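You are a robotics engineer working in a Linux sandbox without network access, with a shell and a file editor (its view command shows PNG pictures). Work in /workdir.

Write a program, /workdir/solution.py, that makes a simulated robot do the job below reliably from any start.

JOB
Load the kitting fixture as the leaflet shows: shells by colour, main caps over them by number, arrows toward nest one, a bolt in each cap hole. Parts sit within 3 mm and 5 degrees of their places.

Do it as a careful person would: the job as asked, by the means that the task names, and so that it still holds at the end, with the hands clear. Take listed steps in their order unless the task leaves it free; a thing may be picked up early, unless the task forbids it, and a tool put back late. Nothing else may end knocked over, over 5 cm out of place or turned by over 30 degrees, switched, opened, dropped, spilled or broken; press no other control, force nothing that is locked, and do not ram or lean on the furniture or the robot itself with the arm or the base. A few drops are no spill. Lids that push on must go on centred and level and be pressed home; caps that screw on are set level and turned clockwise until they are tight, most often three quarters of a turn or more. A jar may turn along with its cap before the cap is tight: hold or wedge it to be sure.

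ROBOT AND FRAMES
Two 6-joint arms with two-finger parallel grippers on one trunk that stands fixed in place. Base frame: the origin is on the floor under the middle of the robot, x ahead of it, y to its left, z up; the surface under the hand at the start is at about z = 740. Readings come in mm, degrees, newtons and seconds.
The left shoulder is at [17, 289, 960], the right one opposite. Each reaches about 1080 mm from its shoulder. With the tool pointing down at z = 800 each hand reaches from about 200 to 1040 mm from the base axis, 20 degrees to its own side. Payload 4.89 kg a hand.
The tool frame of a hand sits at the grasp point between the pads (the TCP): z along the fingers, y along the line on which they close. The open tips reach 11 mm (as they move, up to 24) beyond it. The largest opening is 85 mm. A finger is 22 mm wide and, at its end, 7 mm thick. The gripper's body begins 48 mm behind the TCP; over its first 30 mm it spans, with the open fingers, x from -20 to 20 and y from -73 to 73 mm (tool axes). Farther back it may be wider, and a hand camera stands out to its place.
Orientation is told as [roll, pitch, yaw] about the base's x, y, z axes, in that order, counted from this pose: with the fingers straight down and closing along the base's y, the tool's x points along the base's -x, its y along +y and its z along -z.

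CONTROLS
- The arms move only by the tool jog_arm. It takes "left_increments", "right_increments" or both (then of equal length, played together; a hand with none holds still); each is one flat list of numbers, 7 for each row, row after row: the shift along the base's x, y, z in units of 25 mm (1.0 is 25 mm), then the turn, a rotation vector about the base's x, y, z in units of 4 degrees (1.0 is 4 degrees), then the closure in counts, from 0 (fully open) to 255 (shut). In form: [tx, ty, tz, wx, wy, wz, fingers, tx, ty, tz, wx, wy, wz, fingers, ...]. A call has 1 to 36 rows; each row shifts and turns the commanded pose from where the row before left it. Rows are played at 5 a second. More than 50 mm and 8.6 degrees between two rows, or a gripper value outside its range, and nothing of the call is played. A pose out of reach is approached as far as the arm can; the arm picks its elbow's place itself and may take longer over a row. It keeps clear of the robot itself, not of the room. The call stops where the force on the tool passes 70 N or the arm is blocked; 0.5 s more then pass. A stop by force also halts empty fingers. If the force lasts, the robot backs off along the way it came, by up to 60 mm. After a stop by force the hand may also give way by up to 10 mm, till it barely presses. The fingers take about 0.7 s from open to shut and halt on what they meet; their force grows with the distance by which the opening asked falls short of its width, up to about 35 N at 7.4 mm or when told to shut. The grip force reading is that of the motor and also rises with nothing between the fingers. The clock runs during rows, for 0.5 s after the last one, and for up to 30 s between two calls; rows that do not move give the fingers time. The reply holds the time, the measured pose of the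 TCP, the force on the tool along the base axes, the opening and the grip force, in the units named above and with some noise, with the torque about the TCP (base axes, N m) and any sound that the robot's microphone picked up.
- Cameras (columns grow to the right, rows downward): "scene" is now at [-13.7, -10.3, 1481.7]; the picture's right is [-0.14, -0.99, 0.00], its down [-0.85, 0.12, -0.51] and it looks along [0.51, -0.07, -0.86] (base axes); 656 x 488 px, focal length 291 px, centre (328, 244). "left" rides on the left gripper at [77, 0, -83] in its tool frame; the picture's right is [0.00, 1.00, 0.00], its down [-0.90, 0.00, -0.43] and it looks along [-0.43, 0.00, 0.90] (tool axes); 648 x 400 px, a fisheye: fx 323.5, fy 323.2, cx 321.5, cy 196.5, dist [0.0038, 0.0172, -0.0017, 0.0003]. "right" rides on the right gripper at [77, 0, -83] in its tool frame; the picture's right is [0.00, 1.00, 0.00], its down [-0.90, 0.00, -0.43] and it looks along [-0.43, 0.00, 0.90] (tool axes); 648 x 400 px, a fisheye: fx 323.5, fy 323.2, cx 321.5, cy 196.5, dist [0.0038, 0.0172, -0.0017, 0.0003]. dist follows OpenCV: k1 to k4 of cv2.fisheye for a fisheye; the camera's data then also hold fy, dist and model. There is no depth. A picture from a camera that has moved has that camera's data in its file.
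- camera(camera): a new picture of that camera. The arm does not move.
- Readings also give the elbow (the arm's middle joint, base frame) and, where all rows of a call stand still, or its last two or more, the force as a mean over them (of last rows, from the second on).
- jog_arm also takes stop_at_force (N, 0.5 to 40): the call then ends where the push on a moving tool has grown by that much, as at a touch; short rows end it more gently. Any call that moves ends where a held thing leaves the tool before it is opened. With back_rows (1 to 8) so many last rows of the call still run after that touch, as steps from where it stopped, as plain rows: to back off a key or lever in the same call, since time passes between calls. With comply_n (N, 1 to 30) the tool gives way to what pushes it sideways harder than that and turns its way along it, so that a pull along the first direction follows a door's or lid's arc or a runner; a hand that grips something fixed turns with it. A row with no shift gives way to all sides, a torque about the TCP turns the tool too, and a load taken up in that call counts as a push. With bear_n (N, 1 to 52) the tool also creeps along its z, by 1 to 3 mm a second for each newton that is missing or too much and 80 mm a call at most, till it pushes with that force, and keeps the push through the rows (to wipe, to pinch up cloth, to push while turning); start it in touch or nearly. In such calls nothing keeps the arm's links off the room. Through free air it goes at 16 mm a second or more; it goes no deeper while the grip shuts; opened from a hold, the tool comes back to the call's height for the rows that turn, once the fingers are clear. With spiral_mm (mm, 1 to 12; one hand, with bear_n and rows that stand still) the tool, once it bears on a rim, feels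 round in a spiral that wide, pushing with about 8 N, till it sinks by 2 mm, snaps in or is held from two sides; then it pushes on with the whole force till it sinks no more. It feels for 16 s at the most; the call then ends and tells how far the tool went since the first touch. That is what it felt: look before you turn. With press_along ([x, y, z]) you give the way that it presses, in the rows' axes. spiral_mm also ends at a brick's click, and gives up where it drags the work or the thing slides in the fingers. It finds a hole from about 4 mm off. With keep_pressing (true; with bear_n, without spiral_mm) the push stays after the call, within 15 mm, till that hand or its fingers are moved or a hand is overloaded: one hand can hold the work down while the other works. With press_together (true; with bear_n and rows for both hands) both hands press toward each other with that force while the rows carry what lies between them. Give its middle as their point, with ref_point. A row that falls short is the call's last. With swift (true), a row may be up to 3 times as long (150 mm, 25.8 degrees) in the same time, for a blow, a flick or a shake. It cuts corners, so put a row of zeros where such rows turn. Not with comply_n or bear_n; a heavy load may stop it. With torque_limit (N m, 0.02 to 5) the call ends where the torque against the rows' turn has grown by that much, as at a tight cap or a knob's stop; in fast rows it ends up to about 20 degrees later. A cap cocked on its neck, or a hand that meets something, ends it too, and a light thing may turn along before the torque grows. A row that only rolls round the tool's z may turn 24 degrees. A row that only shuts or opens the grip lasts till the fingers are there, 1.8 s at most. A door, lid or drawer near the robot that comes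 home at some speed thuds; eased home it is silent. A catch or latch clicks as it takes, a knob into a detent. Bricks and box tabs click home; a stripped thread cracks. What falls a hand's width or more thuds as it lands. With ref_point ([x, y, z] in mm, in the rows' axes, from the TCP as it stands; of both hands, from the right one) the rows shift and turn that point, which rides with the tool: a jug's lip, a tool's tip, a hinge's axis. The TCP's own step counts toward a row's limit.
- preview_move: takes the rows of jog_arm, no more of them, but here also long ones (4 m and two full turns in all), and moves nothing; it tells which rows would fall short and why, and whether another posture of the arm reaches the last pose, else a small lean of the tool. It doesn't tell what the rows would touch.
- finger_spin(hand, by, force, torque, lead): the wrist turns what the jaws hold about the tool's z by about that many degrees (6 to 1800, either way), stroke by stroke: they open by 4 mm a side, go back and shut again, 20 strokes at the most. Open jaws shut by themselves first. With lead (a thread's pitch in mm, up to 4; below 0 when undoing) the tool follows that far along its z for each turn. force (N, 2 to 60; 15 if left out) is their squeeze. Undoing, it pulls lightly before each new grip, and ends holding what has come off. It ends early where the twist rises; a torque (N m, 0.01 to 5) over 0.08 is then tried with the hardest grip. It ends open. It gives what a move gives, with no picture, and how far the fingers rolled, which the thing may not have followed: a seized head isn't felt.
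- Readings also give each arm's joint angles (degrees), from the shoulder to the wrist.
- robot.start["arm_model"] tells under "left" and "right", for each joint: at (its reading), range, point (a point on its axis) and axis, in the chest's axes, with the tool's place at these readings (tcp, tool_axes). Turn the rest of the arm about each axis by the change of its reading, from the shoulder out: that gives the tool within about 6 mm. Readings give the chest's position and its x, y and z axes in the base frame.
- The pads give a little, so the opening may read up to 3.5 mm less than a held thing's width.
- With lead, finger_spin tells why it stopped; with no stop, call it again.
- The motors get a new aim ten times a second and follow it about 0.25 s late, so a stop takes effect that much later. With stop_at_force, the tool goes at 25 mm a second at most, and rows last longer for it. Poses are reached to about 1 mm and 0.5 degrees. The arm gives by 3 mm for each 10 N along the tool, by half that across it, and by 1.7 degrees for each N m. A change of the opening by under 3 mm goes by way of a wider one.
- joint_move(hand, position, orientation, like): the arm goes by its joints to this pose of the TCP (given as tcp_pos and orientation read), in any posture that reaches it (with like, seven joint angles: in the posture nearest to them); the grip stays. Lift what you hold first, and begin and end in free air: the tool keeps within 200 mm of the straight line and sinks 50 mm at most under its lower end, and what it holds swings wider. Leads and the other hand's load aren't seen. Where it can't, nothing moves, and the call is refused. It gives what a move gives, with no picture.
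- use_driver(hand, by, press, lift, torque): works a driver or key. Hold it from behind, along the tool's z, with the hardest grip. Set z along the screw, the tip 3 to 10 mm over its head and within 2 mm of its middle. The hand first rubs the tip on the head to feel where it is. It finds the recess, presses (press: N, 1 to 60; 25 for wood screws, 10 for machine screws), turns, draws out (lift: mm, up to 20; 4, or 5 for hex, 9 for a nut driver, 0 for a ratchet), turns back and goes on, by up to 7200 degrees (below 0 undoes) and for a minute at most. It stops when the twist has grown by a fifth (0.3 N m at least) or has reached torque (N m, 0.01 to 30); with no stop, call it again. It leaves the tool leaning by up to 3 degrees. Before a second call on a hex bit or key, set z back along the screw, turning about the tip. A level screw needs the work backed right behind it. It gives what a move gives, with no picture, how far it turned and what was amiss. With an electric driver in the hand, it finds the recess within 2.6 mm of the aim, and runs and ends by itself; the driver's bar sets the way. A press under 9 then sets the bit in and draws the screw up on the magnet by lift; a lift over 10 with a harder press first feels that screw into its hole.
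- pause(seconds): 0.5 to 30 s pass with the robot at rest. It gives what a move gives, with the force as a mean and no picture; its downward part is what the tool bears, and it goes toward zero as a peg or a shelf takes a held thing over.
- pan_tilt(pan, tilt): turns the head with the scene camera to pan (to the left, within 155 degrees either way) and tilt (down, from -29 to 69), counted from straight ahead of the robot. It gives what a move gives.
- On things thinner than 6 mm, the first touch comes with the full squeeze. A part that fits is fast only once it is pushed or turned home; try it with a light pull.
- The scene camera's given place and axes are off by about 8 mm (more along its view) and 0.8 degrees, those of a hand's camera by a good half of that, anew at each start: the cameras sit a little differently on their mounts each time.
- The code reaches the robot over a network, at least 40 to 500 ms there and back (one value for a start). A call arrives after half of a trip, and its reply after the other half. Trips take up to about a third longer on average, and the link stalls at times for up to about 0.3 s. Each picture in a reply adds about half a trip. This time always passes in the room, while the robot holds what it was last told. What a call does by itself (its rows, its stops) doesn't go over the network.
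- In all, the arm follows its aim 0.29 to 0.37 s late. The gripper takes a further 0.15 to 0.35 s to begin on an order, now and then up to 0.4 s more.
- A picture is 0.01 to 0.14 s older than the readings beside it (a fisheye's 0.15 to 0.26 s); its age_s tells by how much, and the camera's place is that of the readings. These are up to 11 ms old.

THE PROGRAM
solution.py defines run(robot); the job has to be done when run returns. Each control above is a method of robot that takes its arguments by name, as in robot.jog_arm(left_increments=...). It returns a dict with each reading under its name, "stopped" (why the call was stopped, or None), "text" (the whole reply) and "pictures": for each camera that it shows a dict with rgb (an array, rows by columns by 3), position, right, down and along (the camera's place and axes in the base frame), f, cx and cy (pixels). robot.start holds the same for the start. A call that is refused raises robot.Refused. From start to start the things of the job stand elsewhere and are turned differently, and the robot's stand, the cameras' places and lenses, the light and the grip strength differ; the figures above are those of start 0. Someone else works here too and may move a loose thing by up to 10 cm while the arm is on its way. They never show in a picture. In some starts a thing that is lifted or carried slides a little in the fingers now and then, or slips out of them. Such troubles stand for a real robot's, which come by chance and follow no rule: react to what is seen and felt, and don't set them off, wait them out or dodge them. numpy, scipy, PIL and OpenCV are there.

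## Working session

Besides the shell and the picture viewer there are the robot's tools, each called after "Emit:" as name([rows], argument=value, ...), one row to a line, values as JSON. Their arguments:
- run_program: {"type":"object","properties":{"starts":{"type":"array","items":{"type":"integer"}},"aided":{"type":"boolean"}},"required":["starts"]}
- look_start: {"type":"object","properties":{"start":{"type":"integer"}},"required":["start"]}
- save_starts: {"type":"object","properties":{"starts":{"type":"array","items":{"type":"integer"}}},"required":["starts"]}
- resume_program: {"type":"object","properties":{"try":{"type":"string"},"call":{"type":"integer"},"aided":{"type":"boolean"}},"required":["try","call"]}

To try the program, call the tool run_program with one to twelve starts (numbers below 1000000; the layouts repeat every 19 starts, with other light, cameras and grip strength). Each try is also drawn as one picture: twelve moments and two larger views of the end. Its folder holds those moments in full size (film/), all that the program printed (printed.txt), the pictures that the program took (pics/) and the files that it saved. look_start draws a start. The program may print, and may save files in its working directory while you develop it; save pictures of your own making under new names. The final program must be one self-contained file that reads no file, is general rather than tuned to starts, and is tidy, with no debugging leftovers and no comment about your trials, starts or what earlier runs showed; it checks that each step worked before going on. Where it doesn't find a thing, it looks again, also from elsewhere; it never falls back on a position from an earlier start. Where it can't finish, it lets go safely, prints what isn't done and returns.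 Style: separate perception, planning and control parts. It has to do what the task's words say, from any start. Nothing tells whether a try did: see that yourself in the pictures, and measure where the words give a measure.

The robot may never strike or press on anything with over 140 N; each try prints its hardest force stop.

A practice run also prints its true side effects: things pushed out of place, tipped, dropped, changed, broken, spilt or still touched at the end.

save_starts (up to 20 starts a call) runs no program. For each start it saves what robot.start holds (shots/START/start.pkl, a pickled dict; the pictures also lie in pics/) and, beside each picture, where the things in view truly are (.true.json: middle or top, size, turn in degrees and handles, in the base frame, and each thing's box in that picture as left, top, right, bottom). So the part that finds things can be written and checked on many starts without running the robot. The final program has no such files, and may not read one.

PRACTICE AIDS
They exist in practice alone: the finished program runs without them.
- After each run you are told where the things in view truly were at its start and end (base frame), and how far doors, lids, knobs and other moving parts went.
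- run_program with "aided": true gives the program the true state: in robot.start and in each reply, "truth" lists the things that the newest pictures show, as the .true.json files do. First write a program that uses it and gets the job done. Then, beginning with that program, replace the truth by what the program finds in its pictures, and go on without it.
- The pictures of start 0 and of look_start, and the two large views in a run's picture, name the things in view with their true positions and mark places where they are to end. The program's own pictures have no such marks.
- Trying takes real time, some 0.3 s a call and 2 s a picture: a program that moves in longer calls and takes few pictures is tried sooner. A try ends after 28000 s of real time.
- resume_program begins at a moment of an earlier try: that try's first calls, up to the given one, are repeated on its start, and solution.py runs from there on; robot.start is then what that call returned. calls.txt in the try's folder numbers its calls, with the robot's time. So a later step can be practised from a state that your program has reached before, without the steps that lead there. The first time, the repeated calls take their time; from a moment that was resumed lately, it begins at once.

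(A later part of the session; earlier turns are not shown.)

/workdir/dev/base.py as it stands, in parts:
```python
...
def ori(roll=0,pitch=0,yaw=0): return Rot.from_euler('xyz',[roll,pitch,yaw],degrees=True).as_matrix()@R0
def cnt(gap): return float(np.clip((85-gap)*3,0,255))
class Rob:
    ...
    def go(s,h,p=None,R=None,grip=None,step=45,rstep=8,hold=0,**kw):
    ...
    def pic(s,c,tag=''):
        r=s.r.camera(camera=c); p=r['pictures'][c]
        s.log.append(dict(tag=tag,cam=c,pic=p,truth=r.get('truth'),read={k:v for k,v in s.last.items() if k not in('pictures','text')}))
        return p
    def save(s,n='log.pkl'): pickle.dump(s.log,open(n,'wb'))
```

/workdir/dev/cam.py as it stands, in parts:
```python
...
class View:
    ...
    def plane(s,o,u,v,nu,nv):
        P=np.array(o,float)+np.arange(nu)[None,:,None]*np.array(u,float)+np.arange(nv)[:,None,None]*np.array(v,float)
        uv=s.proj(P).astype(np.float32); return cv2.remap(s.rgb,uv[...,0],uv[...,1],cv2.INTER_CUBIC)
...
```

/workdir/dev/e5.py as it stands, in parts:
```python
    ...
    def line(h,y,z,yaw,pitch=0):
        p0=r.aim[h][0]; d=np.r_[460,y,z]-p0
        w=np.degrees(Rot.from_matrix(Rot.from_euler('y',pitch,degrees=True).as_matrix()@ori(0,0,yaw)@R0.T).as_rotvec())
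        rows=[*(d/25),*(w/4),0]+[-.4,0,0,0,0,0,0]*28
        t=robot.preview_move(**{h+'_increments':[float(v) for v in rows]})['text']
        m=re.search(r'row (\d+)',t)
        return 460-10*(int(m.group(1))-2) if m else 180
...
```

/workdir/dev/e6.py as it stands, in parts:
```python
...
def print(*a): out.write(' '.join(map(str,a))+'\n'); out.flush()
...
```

```bash
cd /workdir; f(){ python3 - "$1" <<'E'
import sys,re
for l in open(sys.argv[1]):
    l=l.strip()
    if l.split()[0] in('grip','lift','carry','down'):
        m=re.match(r'(\w+) ([\d.]+) rel \[(.*)\] dyaw (\d+) tilt (\d+) gap ([\d.]+) ([\d.]+) z ([\d.]+)',l); print(m[1][0]+'('+','.join('%.0f'%float(x) for x in m[3].split())+' t'+m[5]+' g'+m[6]+')',end=' ')
    elif l.startswith(('LOST','after','{','STOP','MOVED')): pass
    elif l.startswith('end'): print(re.sub(r'\s+',' ',l),end='')
    else: print('\n'+l[:6],end=' ')
print()
E
}; for s in 2 5 6; do f runs/009_start$s/log.txt; done; head -8 runs/009_start2/log.txt; grep -h grip runs/009_start*/log.txt | awk '{print $(NF-2)}' | tr '\n' ' '
```

```text
blue b g(-1,0,30 t0 g19.4) l(-1,0,29 t0 g19.4) c(-1,0,29 t0 g19.4) d(-1,0,30 t0 g19.4) end [ 0. 0. 787.] -90.0 0
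red be g(6,-0,29 t0 g19.4) l(6,0,29 t0 g19.4) c(6,-1,29 t0 g19.4) d(6,0,29 t0 g19.4) end [ -3. 5. 790.] -90.0 7
green  g(-6,0,29 t0 g19.2) l(-6,1,29 t0 g19.2) c(-6,1,29 t0 g19.2) d(-4,0,30 t11 g18.9) end [ 3. 3. 790.] -91.0 7
red be g(-1,0,28 t0 g18.6) l(-0,0,27 t0 g18.6) c(0,0,28 t0 g18.6) d(0,0,28 t1 g18.6) end [ 3. 5. 790.] -90.0 7
main c g(6,-0,25 t0 g24.0) l(6,0,25 t0 g24.0) c(6,0,25 t0 g24.0) d(6,0,24 t1 g24.0) end [ 0. -5. 805.] 90.0 11
main c g(-4,0,25 t1 g24.0) l(-4,-0,24 t1 g24.0) c(-4,0,24 t1 g24.0) d(-3,0,23 t1 g24.0) end [ 4. 3. 817.] 89.0 3
main c g(0,0,24 t0 g24.0) l(-0,0,24 t0 g24.0) c(1,-0,24 t0 g24.0) d(0,0,24 t1 g24.0) end [ -3. -51. 790.] -88.0 161
main c 
flange g(-2,0,63 t0 g17.0) l(-1,0,62 t0 g17.0) c(-2,0,63 t0 g17.0) d(-1,0,63 t0 g17.0) end [ 0. -1. 820.] -90.0 0
flange g(-0,-0,62 t0 g16.9) l(-0,-1,63 t0 g16.9) c(0,-0,63 t0 g16.9) d(-0,-0,62 t0 g16.9) end [ -2. 0. 820.] -90.0 0
flange g(-2,0,62 t0 g17.2) l(-2,0,62 t1 g17.2) c(-2,0,63 t1 g17.2) d(-2,-0,62 t1 g17.2) end [ 1. 1. 820.] -30.0 0
flange g(-1,0,62 t0 g16.8) l(-0,0,62 t0 g16.8) c(-1,-0,63 t0 g16.8) d(-1,0,62 t0 g16.8) end [ 0. 1. 820.] -30.0 0
flange g(-2,0,63 t1 g16.9) l(-2,0,64 t1 g16.9) c(-2,-0,64 t1 g16.9) d(2,0,60 t3 g16.9) 
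flange g(1,-0,66 t0 g16.8) l(1,-0,66 t0 g16.8) c(2,-0,66 t0 g16.8) d(0,94,84 t0 g0.2) 
flange g(0,-0,62 t0 g16.8) l(-1,0,62 t0 g16.8) c(0,-0,63 t0 g16.8) d(2,0,60 t4 g16.8) 
flange g(-0,-1,60 t0 g16.6) l(-0,0,60 t0 g16.6) c(-1,-0,61 t0 g16.6) d(-0,-0,61 t1 g16.6) end [ 1. -8. 820.] 29.0 12

blue b g(-0,-0,27 t0 g18.7) l(0,0,27 t0 g18.7) c(0,0,27 t0 g18.7) d(0,0,27 t0 g18.7) end [ 0. 1. 787.] -90.0 0
red be g(-0,-0,29 t0 g18.7) l(-0,0,28 t0 g18.7) c(-0,0,28 t0 g18.7) d(-0,0,30 t0 g18.7) end [ 0. 0. 787.] -90.0 0
green  g(-0,0,28 t0 g18.6) l(-0,0,28 t0 g18.6) c(-0,-0,28 t0 g18.6) d(-0,0,28 t0 g18.6) end [ 0. 0. 787.] 90.0 0
red be g(-1,0,29 t0 g18.8) l(0,-16,106 t63 g0.0) 
main c g(1,0,26 t0 g23.9) l(1,-0,25 t0 g23.9) c(1,-0,30 t0 g23.9) d(1,-0,30 t0 g23.9) end [ -1. 0. 803.] 90.0 0
main c g(-0,0,26 t0 g24.0) l(-1,0,26 t0 g24.0) c(-0,0,27 t0 g24.0) d(0,0,26 t0 g24.0) end [ 1. 0. 803.] -90.0 0
main c g(-2,-0,25 t0 g24.2) l(-1,0,25 t0 g24.2) c(-1,-0,25 t0 g24.2) d(-1,-0,25 t5 g24.2) end [ 1. 0. 803.] -90.0 0
main c g(-2,-0,27 t0 g24.1) l(-1,-1,27 t0 g24.1) c(43,82,112 t0 g0.0) 
flange g(-1,1,60 t1 g16.9) l(-1,0,61 t1 g16.9) c(-1,0,61 t1 g16.9) d(-1,0,61 t1 g16.9) end [ 0. 0. 820.] -90.0 0
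flange g(-1,0,60 t0 g16.7) l(-0,0,60 t0 g16.7) c(-1,-0,60 t0 g16.7) d(-1,0,60 t0 g16.7) end [ 0. 0. 820.] -90.0 0
flange g(0,1,60 t0 g16.7) l(-0,0,61 t0 g16.7) c(-1,1,60 t1 g16.7) d(-1,0,61 t1 g16.7) end [ 0. 0. 820.] -30.0 0
flange g(0,1,60 t1 g16.8) l(0,1,60 t1 g16.8) c(-7,-30,184 t25 g0.0) 
flange g(0,-0,62 t0 g16.6) l(-0,-0,191 t0 g0.2) 
flange g(1,-0,62 t0 g16.8) l(-0,0,63 t0 g16.8) c(0,-0,63 t0 g16.8) d(0,-0,63 t0 g16.8) end [ 0. 0. 820.] -30.0 0
flange g(0,0,62 t1 g16.5) l(0,1,62 t1 g16.5) c(0,-0,63 t0 g16.5) d(1,1,63 t1 g16.5) end [ 0. 1. 820.] 17.0 0
flange g(1,-0,62 t0 g16.7) l(1,-1,63 t0 g16.7) c(1,0,63 t0 g16.7) d(2,0,62 t0 g16.7) end [ 0. 1. 820.] 30.0 0

blue b g(0,0,31 t0 g18.9) l(0,0,31 t0 g18.9) c(1,-0,31 t0 g18.9) d(1,0,31 t0 g18.9) end [ 0. 0. 787.] 90.0 0
red be 
red be g(1,0,31 t0 g19.3) l(1,0,31 t0 g19.3) c(0,-0,30 t0 g19.3) d(0,0,31 t0 g19.3) end [ 0. 0. 787.] 90.0 0
green  g(1,0,29 t0 g18.8) l(1,-0,29 t0 g18.8) c(1,0,29 t1 g18.8) d(1,0,29 t0 g18.8) end [ 0. 1. 787.] -90.0 0
red be g(1,0,31 t0 g19.0) l(0,-0,31 t0 g19.0) c(1,0,31 t0 g19.0) d(1,-0,31 t0 g19.0) end [ 0. 0. 787.] -90.0 0
main c g(1,0,26 t0 g24.0) l(0,0,26 t0 g24.0) c(0,-0,26 t0 g24.0) d(0,0,26 t0 g24.0) end [ 1. 1. 803.] -90.0 0
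main c g(-0,-0,25 t0 g23.7) l(0,0,24 t0 g23.7) c(0,-0,24 t0 g23.7) d(-1,0,24 t0 g23.7) end [ 1. 0. 803.] 90.0 0
main c g(2,1,25 t0 g23.9) l(2,0,25 t0 g23.9) c(1,0,25 t0 g23.9) d(1,0,25 t0 g23.9) end [ 0. 0. 803.] 90.0 0
main c g(-2,-0,25 t0 g24.1) l(-2,0,25 t0 g24.1) c(-2,0,26 t0 g24.1) d(-0,0,24 t3 g24.1) end [ -1. 0. 803.] -90.0 0
flange g(-1,0,62 t0 g16.6) l(-1,0,62 t0 g16.6) c(-1,1,62 t0 g16.6) d(-1,1,62 t1 g16.6) end [ -1. -1. 820.] -90.0 0
flange g(2,0,62 t0 g16.8) l(2,-0,62 t0 g16.8) c(2,-0,62 t0 g16.8) d(0,0,62 t2 g16.8) end [ 0. -1. 820.] -90.0 0
flange g(-4,2,64 t3 g17.2) l(-4,2,64 t3 g17.2) c(-4,2,64 t2 g17.2) d(0,-0,61 t5 g16.6) 
flange g(0,2,61 t2 g17.5) l(0,1,62 t2 g17.5) c(0,1,62 t2 g17.5) d(-0,1,62 t1 g16.8) end [ 1. 1. 820.] -30.0 0
flange g(1,0,64 t0 g16.7) l(-0,-0,64 t0 g16.7) c(0,1,64 t0 g16.7) d(1,-0,64 t0 g16.7) end [ 0. -1. 820.] -30.0 0
flange g(4,0,61 t1 g16.2) l(4,-0,61 t1 g16.2) c(3,0,60 t1 g16.2) d(5,0,60 t3 g16.2) 
flange g(-3,-1,62 t1 g17.1) l(-2,-1,63 t2 g17.1) c(-2,-1,62 t2 g17.1) d(-2,-0,60 t2 g16.5) end [ 1. 0. 820.] 32.0 0
flange g(3,1,65 t1 g16.8) l(3,1,66 t1 g16.8) c(3,0,66 t1 g16.8) d(6,-0,61 t4 g16.8) 
blue bearing shell [265.   9. 753.] -80.0 
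    grip 7.8 rel [-1.   0.5 29.8] dyaw 91 tilt 0 gap 19.4 34.3 z 782.8
    lift 9.2 rel [-0.7  0.1 28.8] dyaw 91 tilt 0 gap 19.4 34.2 z 859.8
    carry 11.3 rel [-0.9  0.4 29.2] dyaw 91 tilt 0 gap 19.4 34.6 z 860.2
    down 12.5 rel [-0.8  0.4 29.7] dyaw 90 tilt 0 gap 19.4 34.7 z 816.7
    end [  0.   0. 787.] -90.0 0
red bearing shell [ 265. -186.  753.] -26.0 
    grip 20.0 rel [ 6.5 -0.  28.9] dyaw 89 tilt 0 gap 19.4 34.4 z 781.9
36.9 36.9 36.4 36.5 36.4 36.6 36.5 37.0 36.7 37.0 36.7 36.7 36.7 36.8 36.9 36.2 34.3 34.4 34.8 34.7 34.7 34.8 35.1 34.8 34.7 34.9 34.7 35.1 34.6 35.1 34.7 42.2 42.9 43.1 42.9 42.9 42.7 42.4 42.8 43.4 33.0 31.8 31.6 31.3 34.1 33.7 35.2 26.8 26.8 26.3 26.9 27.1 27.2 26.4 26.6 26.5 26.5 27.2 27.2 25.9 26.7 26.7 26.6 19.6 19.8 19.9 20.2 19.9 20.2 20.1 19.7 20.1 19.8 20.0 19.6 19.5 19.8 19.5 19.7 38.4 38.2 39.1 39.1 38.4 38.9 38.2 39.2 38.9 38.8 39.1 39.3 38.2 38.7 39.1 38.6 
```

View /workdir/runs/009_start2/film.png

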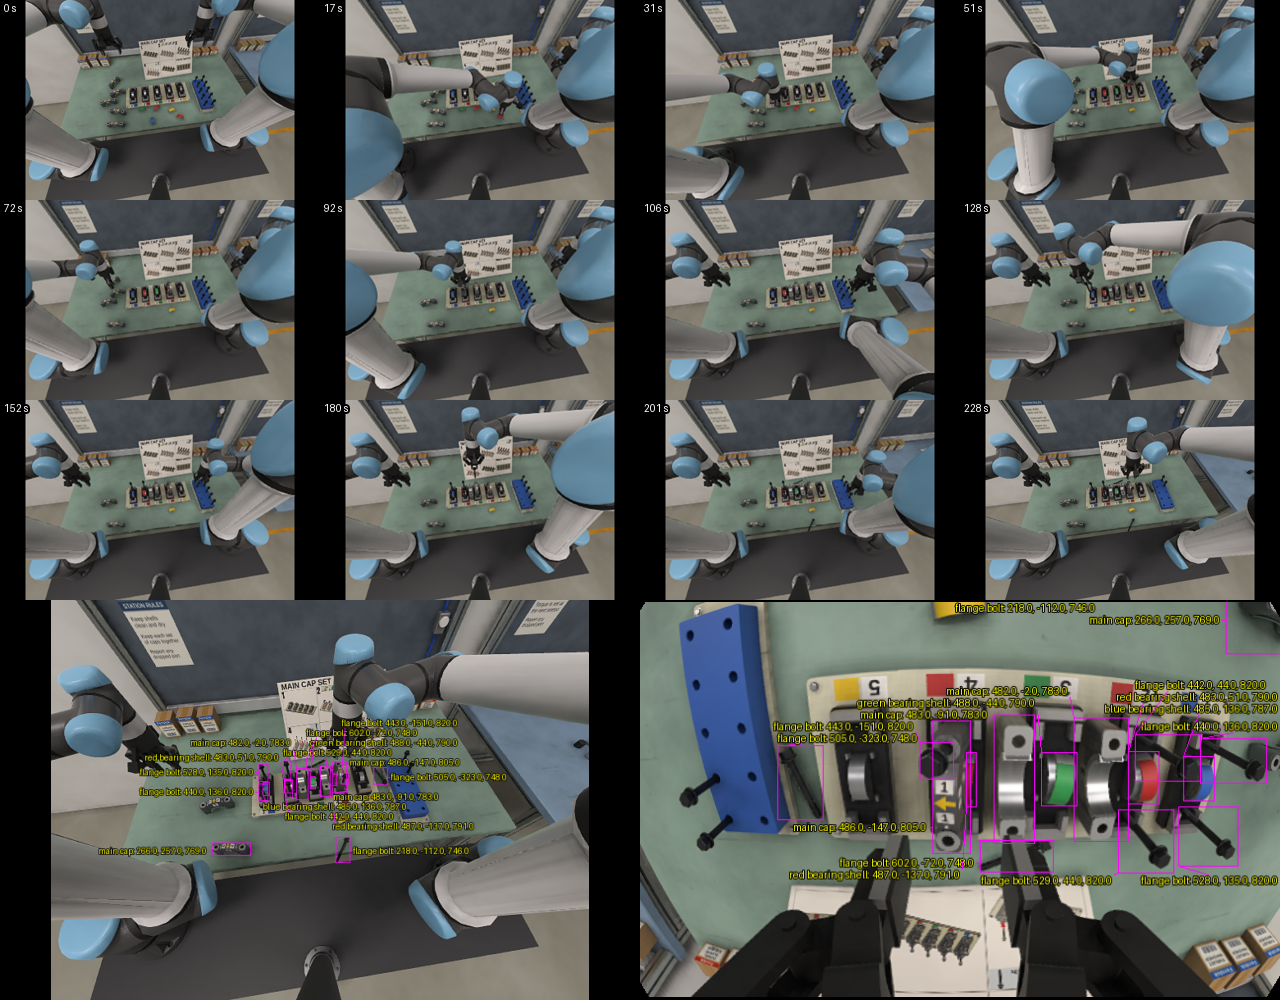

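```bash
cd /workdir
cat > dev/e7.py <<'E'
def O(p,y,r=0): return Rot.from_euler('z',y,degrees=True).as_matrix()@ori(r,p,0)
def run(robot):
    r=Rob(robot)
    r.go('left',[420,60,980],ori(0,0,90),grip=0)
    r.go('right',[420,-110,1000],O(-60,90),hold=3)
    for g in (85,60,40,15):
        r.go('left',grip=cnt(g),hold=4); r.pic('right','hand')
    r.go('left',None,ori(0,0,0),grip=cnt(30),hold=4); r.pic('right','hand')
    r.go('left',[420,300,1000],ori(0,0,0),grip=0)
    r.go('right',[400,-300,980],O(0,0))
    h='right'
    for p,y in (([400,-445,900],0),([500,-445,900],0),([425,-400,900],90),([425,-480,900],-90)):
        r.go(h,p,O(0,0)); r.go(h,p,O(0,y),hold=3); r.pic(h,'rack')
    r.go(h,[535,-417,900],O(0,0),grip=cnt(36)); r.go(h,[535,-417,857],hold=2); r.go(h,grip=255,hold=2); r.go(h,[535,-417,980]); r.go(h,[420,-100,980],hold=2); r.pic(h,'held')
    r.go('left',[420,-10,890],O(-60,-90),hold=3); r.pic('left','bolt')
    r.go('left',[420,300,950],O(-20,-90)); r.go('left',[760,330,930],O(-40,-90),hold=3); r.pic('left','leaf')
    r.go('left',[500,300,1050],O(0,0)); 
    r.go(h,[450,-500,1050]); 
    r.go('left',[560,-80,1080],O(-10,0),hold=3); r.pic('left','leaf')
    r.go('left',[300,0,1050],O(10,0),hold=3); r.pic('left','table')
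    r.go('left',[450,650,1000],O(0,0),hold=3); r.pic('left','table')
    r.go(h,[450,-650,1000],hold=3); r.pic('scene','table')
    r.save()
E
cat dev/base.py dev/e7.py > solution.py
```

```text
(no output)
```

Emit:
run_program(starts=[0], aided=true)

```text
start 0: the program ran to its end; ended at 85 s after 47 calls; force stops 0; side effects: kit bolt5 is still touched; picture: runs/010_start0/film.png
truly, at the start (base frame, mm): blue bearing shell middle [336.0, 129.0, 753.0], turned -54.0 degrees; main cap middle [356.0, 208.0, 769.0], turned -96.0 degrees; flange bolt middle [315.0, -417.0, 794.0], turned -90.0 degrees; flange bolt middle [370.0, -417.0, 794.0], turned -73.0 degrees; red bearing shell middle [260.0, -182.0, 753.0], turned 72.0 degrees; main cap middle [470.0, 331.0, 769.0], turned -91.0 degrees; flange bolt middle [425.0, -417.0, 794.0], turned -56.0 degrees; flange bolt middle [480.0, -417.0, 794.0], turned -39.0 degrees; green bearing shell middle [343.0, -46.0, 753.0], turned -152.0 degrees; main cap middle [720.0, 252.0, 769.0], turned -13.0 degrees; flange bolt middle [535.0, -417.0, 794.0], turned -22.0 degrees; flange bolt middle [315.0, -473.0, 794.0], turned -5.0 degrees; red bearing shell middle [265.0, -125.0, 753.0], turned 101.0 degrees; main cap middle [274.0, 302.0, 769.0], turned 174.0 degrees; flange bolt middle [370.0, -473.0, 794.0], turned 12.0 degrees; flange bolt middle [425.0, -473.0, 794.0], turned 29.0 degrees
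truly, at the end (base frame, mm): blue bearing shell middle [336.0, 129.0, 753.0], turned -54.0 degrees; main cap middle [356.0, 208.0, 769.0], turned -96.0 degrees; flange bolt middle [315.0, -417.0, 794.0], turned -90.0 degrees; flange bolt middle [370.0, -417.0, 794.0], turned -73.0 degrees; red bearing shell middle [260.0, -182.0, 753.0], turned 72.0 degrees; main cap middle [470.0, 331.0, 769.0], turned -91.0 degrees; flange bolt middle [425.0, -417.0, 794.0], turned -56.0 degrees; flange bolt middle [480.0, -417.0, 794.0], turned -39.0 degrees; green bearing shell middle [343.0, -46.0, 753.0], turned -152.0 degrees; main cap middle [720.0, 252.0, 769.0], turned -13.0 degrees; flange bolt middle [449.0, -651.0, 935.0], turned -1.0 degrees; flange bolt middle [315.0, -473.0, 794.0], turned -5.0 degrees; red bearing shell middle [265.0, -125.0, 753.0], turned 101.0 degrees; main cap middle [274.0, 302.0, 769.0], turned 174.0 degrees; flange bolt middle [370.0, -473.0, 794.0], turned 12.0 degrees; flange bolt middle [425.0, -473.0, 794.0], turned 29.0 degrees
```

```bash
cd /workdir; cat > dev/t3.py <<'E'
import sys,glob; sys.path.insert(0,'dev')
from cam import *
from base import ori
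L=pickle.load(open(sorted(glob.glob('runs/*'))[-1]+'/log.pkl','rb'))
m=np.load('dev/m0_left.npy')
def g(im): return (255*(im/255.)**.6).astype(np.uint8)
def show(v,c,u,w,hu,hw,res,step=10):
    c,u,w=map(np.array,(c,u,w))
    im=g(v.plane(c-u*hu-w*hw,u*res,w*res,int(2*hu/res),int(2*hw/res)))[:,:,::-1].copy(); o=im.copy()
    for k in range(-600,601,step):
        x=int((hu+k)/res); y=int((hw+k)/res)
        cv2.line(im,(x,0),(x,2000),(0,0,255) if k else (255,0,0),1); cv2.line(im,(0,y),(2000,y),(0,0,255) if k else (255,0,0),1)
    return cv2.addWeighted(im,.4,o,.6,0)
if __name__=='__main__':
    ims=[]
    for i,l in enumerate([l for l in L if l['tag']=='hand']):
        p=np.array(l['read']['left_tcp_pos']); v=View(l['pic'])
        ims.append(show(v,p+[0,-11 if i<4 else -22,40],[1,0,0],[0,0,-1],90 if i<4 else 110,70,.4)); print(l['read']['left_finger_gap'],v.c)
    l=[l for l in L if l['tag']=='bolt'][0]; p=np.array(l['read']['right_tcp_pos']); print(p)
    ims.append(show(View(l['pic'],m),p+[0,0,-60],[0,0,-1],[1,0,0],70,28,.16))
    top=np.hstack(ims[:4]); bot=np.hstack(ims[4:]); bot=cv2.copyMakeBorder(bot,0,0,0,top.shape[1]-bot.shape[1],0)
    cv2.imwrite('v/a.png',np.vstack([top,bot]))
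    ims=[l['pic']['rgb'][::-1,::-1,::-1] if l['cam']!='scene' else l['pic']['rgb'][:400,:648,::-1] for l in L if l['tag'] in('leaf','table')]+[L[7]['pic']['rgb'][::-1,::-1,::-1]]
    cv2.imwrite('v/b.png',np.vstack([np.hstack(ims[:3]),np.hstack(ims[3:6])]))
E
python3 dev/t3.py
```

```text
85.1 [ 418.8 -220.8  975.6]
60.5 [ 418.7 -220.9  975.6]
40.5 [ 418.7 -220.9  975.6]
15.4 [ 418.7 -220.9  975.6]
30.3 [ 418.7 -220.9  975.6]
[420.3 -99.6 980.4]
```

View /workdir/v/a.png

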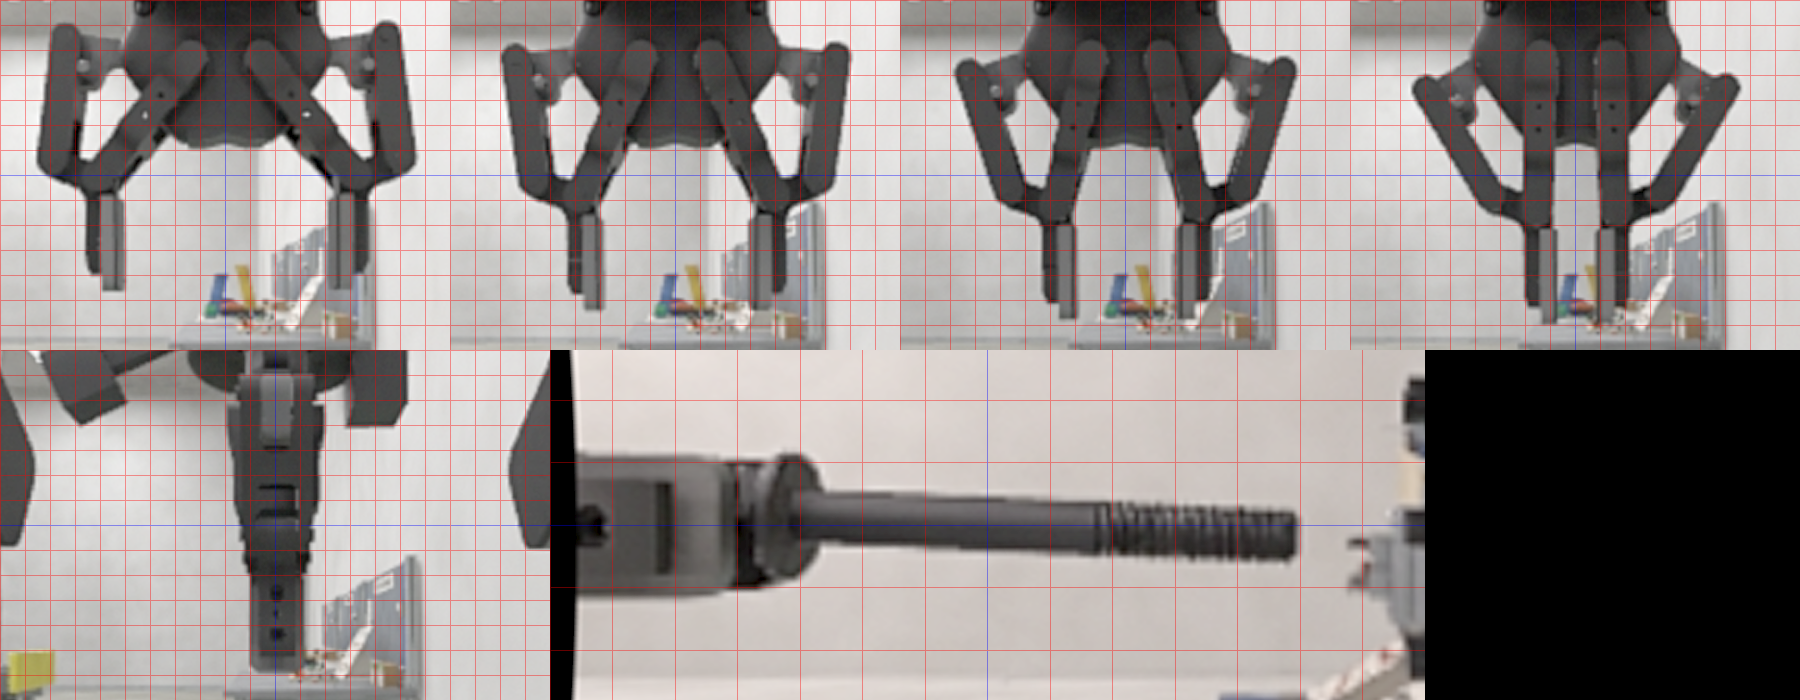

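View /workdir/v/b.png

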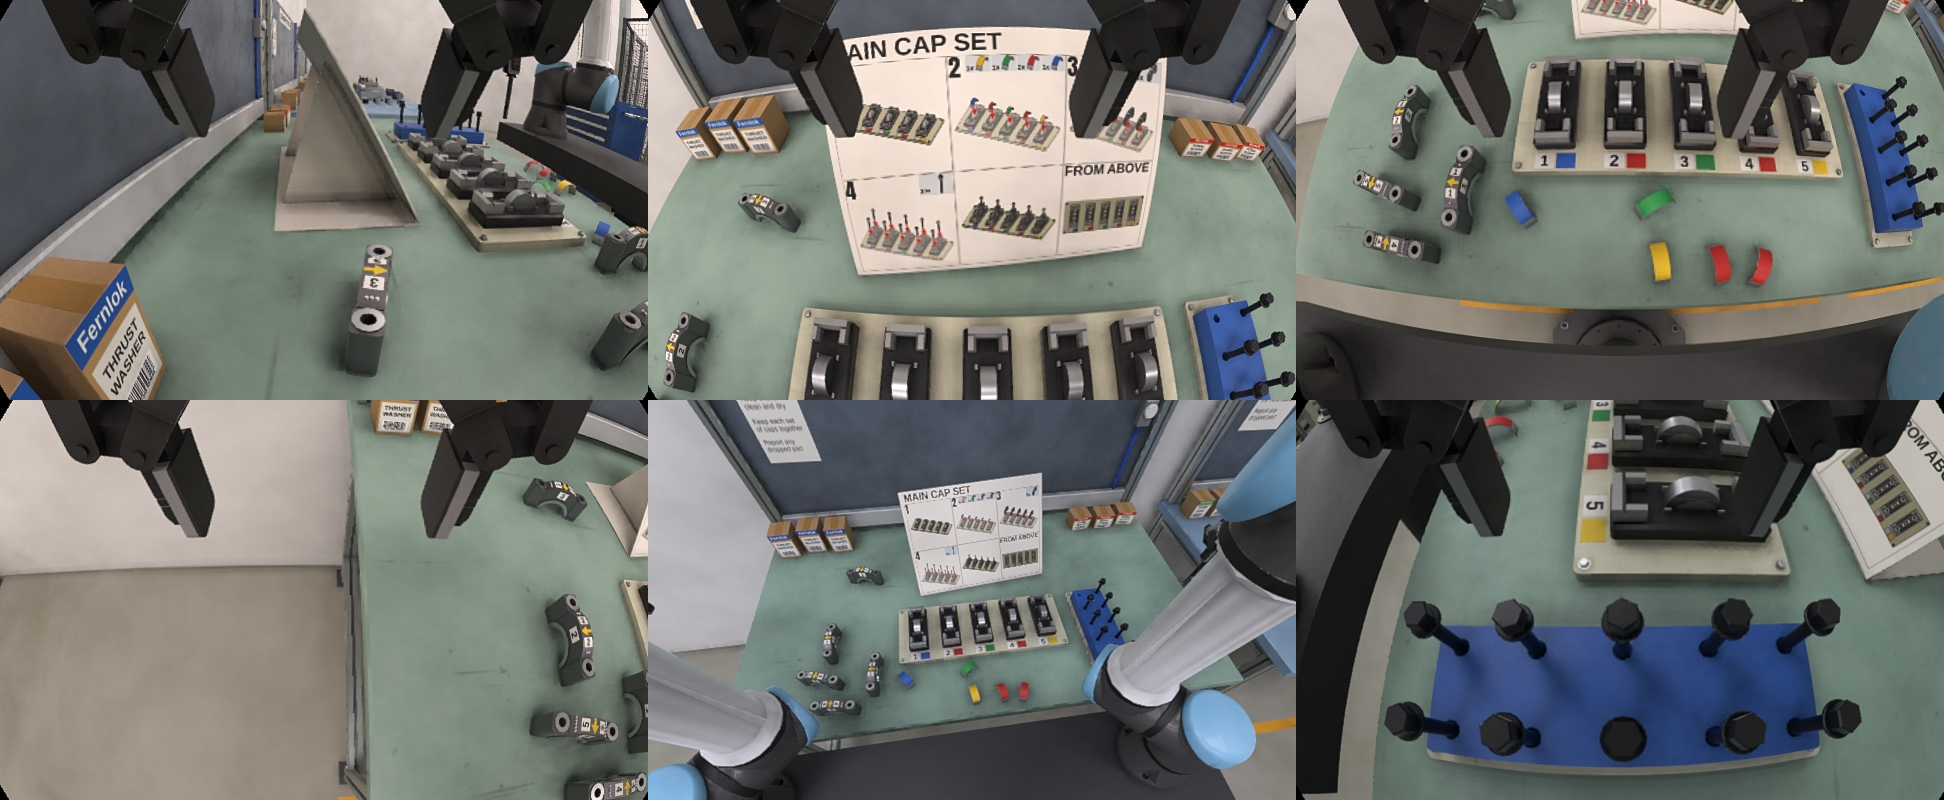

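```bash
cd /workdir; ls; ls dev runs v | head -120
```

```text
dev
pics
runs
shots
solution.py
start0
v
dev:
ba.py
base.py
cam.py
e1.py
e2.py
e3.py
e4.py
e5.py
e6.py
e7.py
m0_left.npy
mont.py
t1.py
t2.py
t3.py

runs:
002_start0
003_start0
004_start0
005_start0
006_start0
007_start0
008_start0
009_start1
009_start2
009_start3
009_start4
009_start5
009_start6
010_start0

v:
a.png
b.png
m0.png
m1.png
m2.png
m3.png
m4.png
```

```bash
cd /workdir; cat dev/base.py; echo ------; cat dev/cam.py; echo ------; cat dev/mont.py; echo -----; cat dev/t3.py; echo; echo -----; cat dev/e7.py
```

```text
import numpy as np, cv2, pickle, time
from scipy.spatial.transform import Rotation as Rot
np.set_printoptions(precision=2,suppress=True,linewidth=150)
R0=np.diag([-1.,1,-1])
def ori(roll=0,pitch=0,yaw=0): return Rot.from_euler('xyz',[roll,pitch,yaw],degrees=True).as_matrix()@R0
def cnt(gap): return float(np.clip((85-gap)*3,0,255))
class Rob:
    def __init__(s,robot):
        s.r=robot; s.last=robot.start; s.grip={'left':0,'right':0}; s.log=[]
        s.aim={h:s.pose(h) for h in s.grip}
    def pose(s,h): return np.array(s.last[h+'_tcp_pos'],float), ori(*s.last[h+'_orientation'])
    def go(s,h,p=None,R=None,grip=None,step=45,rstep=8,hold=0,**kw):
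        p0,Ra=s.aim[h]
        if R is None: R=Ra
        if p is None: p=p0
        if grip is not None: s.grip[h]=grip
        d=np.array(p,float)-p0; w=np.degrees(Rot.from_matrix(R@Ra.T).as_rotvec())
        n=int(max(1,np.ceil(np.linalg.norm(d)/step),np.ceil(np.linalg.norm(w)/rstep)))
        rows=[list(d/n/25)+list(w/n/4)+[s.grip[h]]]*n+[[0]*6+[s.grip[h]]]*hold
        s.aim[h]=(np.array(p,float),R)
        for k in range(0,len(rows),36):
            s.last=s.r.jog_arm(**{h+'_increments':[float(x) for r in rows[k:k+36] for x in r]},**kw)
            if s.last['stopped']: print('STOP',s.last['stopped']); s.aim[h]=s.pose(h); break
        return s.last
    def show(s,h,t=''):
        x=s.last; print(t,x['clock'],x[h+'_tcp_pos'],x[h+'_orientation'],'gap',x[h+'_finger_gap'],x[h+'_grasp_force'],'F',x[h+'_wrist_force'],x[h+'_torque'])
    def pic(s,c,tag=''):
        r=s.r.camera(camera=c); p=r['pictures'][c]
        s.log.append(dict(tag=tag,cam=c,pic=p,truth=r.get('truth'),read={k:v for k,v in s.last.items() if k not in('pictures','text')}))
        return p
    def save(s,n='log.pkl'): pickle.dump(s.log,open(n,'wb'))
------
import numpy as np, cv2, pickle
from scipy.spatial.transform import Rotation as Rot
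from scipy.optimize import least_squares
class View:
    def __init__(s,p,mount=np.zeros(6)):
        s.p=p; s.rgb=p['rgb']; s.R0=np.array([p['right'],p['down'],p['along']],float).T
        u,_,vt=np.linalg.svd(s.R0); s.R0=u@vt
        s.c0=np.array(p['position'],float); s.f=np.array([p['f'],p.get('fy',p['f'])]); s.cc=np.array([p['cx'],p['cy']])
        s.k=np.array(p['dist']) if 'dist' in p else None; s.set(mount)
    def set(s,m):
        s.c=s.c0+s.R0@m[:3]; s.R=s.R0@Rot.from_rotvec(np.radians(m[3:6])).as_matrix(); return s
    def proj(s,P):
        q=(np.asarray(P,float)-s.c)@s.R
        if s.k is None: return q[...,:2]/q[...,2:]*s.f+s.cc
        r=np.hypot(q[...,0],q[...,1])+1e-9; t=np.arctan2(r,q[...,2]); t2=t*t; k=s.k
        td=t*(1+t2*(k[0]+t2*(k[1]+t2*(k[2]+t2*k[3]))))
        return q[...,:2]*(td/r)[...,None]*s.f+s.cc
    def ray(s,uv):
        m=(np.asarray(uv,float)-s.cc)/s.f
        if s.k is None: d=np.concatenate([m,np.ones_like(m[...,:1])],-1)
        else:
            td=np.linalg.norm(m,axis=-1)+1e-12; t=td.copy(); k=s.k
            for _ in range(8):
                t2=t*t; t=td/(1+t2*(k[0]+t2*(k[1]+t2*(k[2]+t2*k[3]))))
            d=np.concatenate([m*(np.sin(t)/td)[...,None],np.cos(t)[...,None]],-1)
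        d=d@s.R.T; return d/np.linalg.norm(d,axis=-1,keepdims=True)
    def hit(s,uv,z):
        d=s.ray(uv); return s.c+d*((z-s.c[2])/d[...,2])[...,None]
    def plane(s,o,u,v,nu,nv):
        P=np.array(o,float)+np.arange(nu)[None,:,None]*np.array(u,float)+np.arange(nv)[:,None,None]*np.array(v,float)
        uv=s.proj(P).astype(np.float32); return cv2.remap(s.rgb,uv[...,0],uv[...,1],cv2.INTER_CUBIC)
    def ortho(s,x0,x1,y0,y1,z,res):
        return s.plane([x1,y1,z],[0,-res,0],[-res,0,0],int((y1-y0)/res),int((x1-x0)/res))
------
import sys, cv2, numpy as np
# mont.py out cols scale rot files...
out,cols,sc,rot=sys.argv[1],int(sys.argv[2]),float(sys.argv[3]),int(sys.argv[4])
ims=[]
for f in sys.argv[5:]:
    im=cv2.imread(f)
    if rot: im=im[::-1,::-1].copy()
    im=cv2.resize(im,None,fx=sc,fy=sc,interpolation=cv2.INTER_CUBIC if sc>1 else cv2.INTER_AREA)
    cv2.putText(im,f.split('/')[-1][:-4],(5,18),0,.6,(0,255,255),2); ims.append(im)
H=max(i.shape[0] for i in ims);W=max(i.shape[1] for i in ims)
ims=[cv2.copyMakeBorder(i,0,H-i.shape[0],0,W-i.shape[1],0) for i in ims]
while len(ims)%cols: ims.append(np.zeros_like(ims[0]))
cv2.imwrite(out,np.vstack([np.hstack(ims[k:k+cols]) for k in range(0,len(ims),cols)]))
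-----
import sys,glob; sys.path.insert(0,'dev')
from cam import *
from base import ori
L=pickle.load(open(sorted(glob.glob('runs/*'))[-1]+'/log.pkl','rb'))
m=np.load('dev/m0_left.npy')
def g(im): return (255*(im/255.)**.6).astype(np.uint8)
def show(v,c,u,w,hu,hw,res,step=10):
    c,u,w=map(np.array,(c,u,w))
    im=g(v.plane(c-u*hu-w*hw,u*res,w*res,int(2*hu/res),int(2*hw/res)))[:,:,::-1].copy(); o=im.copy()
    for k in range(-600,601,step):
        x=int((hu+k)/res); y=int((hw+k)/res)
        cv2.line(im,(x,0),(x,2000),(0,0,255) if k else (255,0,0),1); cv2.line(im,(0,y),(2000,y),(0,0,255) if k else (255,0,0),1)
    return cv2.addWeighted(im,.4,o,.6,0)
if __name__=='__main__':
    ims=[]
    for i,l in enumerate([l for l in L if l['tag']=='hand']):
        p=np.array(l['read']['left_tcp_pos']); v=View(l['pic'])
        ims.append(show(v,p+[0,-11 if i<4 else -22,40],[1,0,0],[0,0,-1],90 if i<4 else 110,70,.4)); print(l['read']['left_finger_gap'],v.c)
    l=[l for l in L if l['tag']=='bolt'][0]; p=np.array(l['read']['right_tcp_pos']); print(p)
    ims.append(show(View(l['pic'],m),p+[0,0,-60],[0,0,-1],[1,0,0],70,28,.16))
    top=np.hstack(ims[:4]); bot=np.hstack(ims[4:]); bot=cv2.copyMakeBorder(bot,0,0,0,top.shape[1]-bot.shape[1],0)
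    cv2.imwrite('v/a.png',np.vstack([top,bot]))
    ims=[l['pic']['rgb'][::-1,::-1,::-1] if l['cam']!='scene' else l['pic']['rgb'][:400,:648,::-1] for l in L if l['tag'] in('leaf','table')]+[L[7]['pic']['rgb'][::-1,::-1,::-1]]
    cv2.imwrite('v/b.png',np.vstack([np.hstack(ims[:3]),np.hstack(ims[3:6])]))

-----
def O(p,y,r=0): return Rot.from_euler('z',y,degrees=True).as_matrix()@ori(r,p,0)
def run(robot):
    r=Rob(robot)
    r.go('left',[420,60,980],ori(0,0,90),grip=0)
    r.go('right',[420,-110,1000],O(-60,90),hold=3)
    for g in (85,60,40,15):
        r.go('left',grip=cnt(g),hold=4); r.pic('right','hand')
    r.go('left',None,ori(0,0,0),grip=cnt(30),hold=4); r.pic('right','hand')
    r.go('left',[420,300,1000],ori(0,0,0),grip=0)
    r.go('right',[400,-300,980],O(0,0))
    h='right'
    for p,y in (([400,-445,900],0),([500,-445,900],0),([425,-400,900],90),([425,-480,900],-90)):
        r.go(h,p,O(0,0)); r.go(h,p,O(0,y),hold=3); r.pic(h,'rack')
    r.go(h,[535,-417,900],O(0,0),grip=cnt(36)); r.go(h,[535,-417,857],hold=2); r.go(h,grip=255,hold=2); r.go(h,[535,-417,980]); r.go(h,[420,-100,980],hold=2); r.pic(h,'held')
    r.go('left',[420,-10,890],O(-60,-90),hold=3); r.pic('left','bolt')
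    r.go('left',[420,300,950],O(-20,-90)); r.go('left',[760,330,930],O(-40,-90),hold=3); r.pic('left','leaf')
    r.go('left',[500,300,1050],O(0,0)); 
    r.go(h,[450,-500,1050]); 
    r.go('left',[560,-80,1080],O(-10,0),hold=3); r.pic('left','leaf')
    r.go('left',[300,0,1050],O(10,0),hold=3); r.pic('left','table')
    r.go('left',[450,650,1000],O(0,0),hold=3); r.pic('left','table')
    r.go(h,[450,-650,1000],hold=3); r.pic('scene','table')
    r.save()
```

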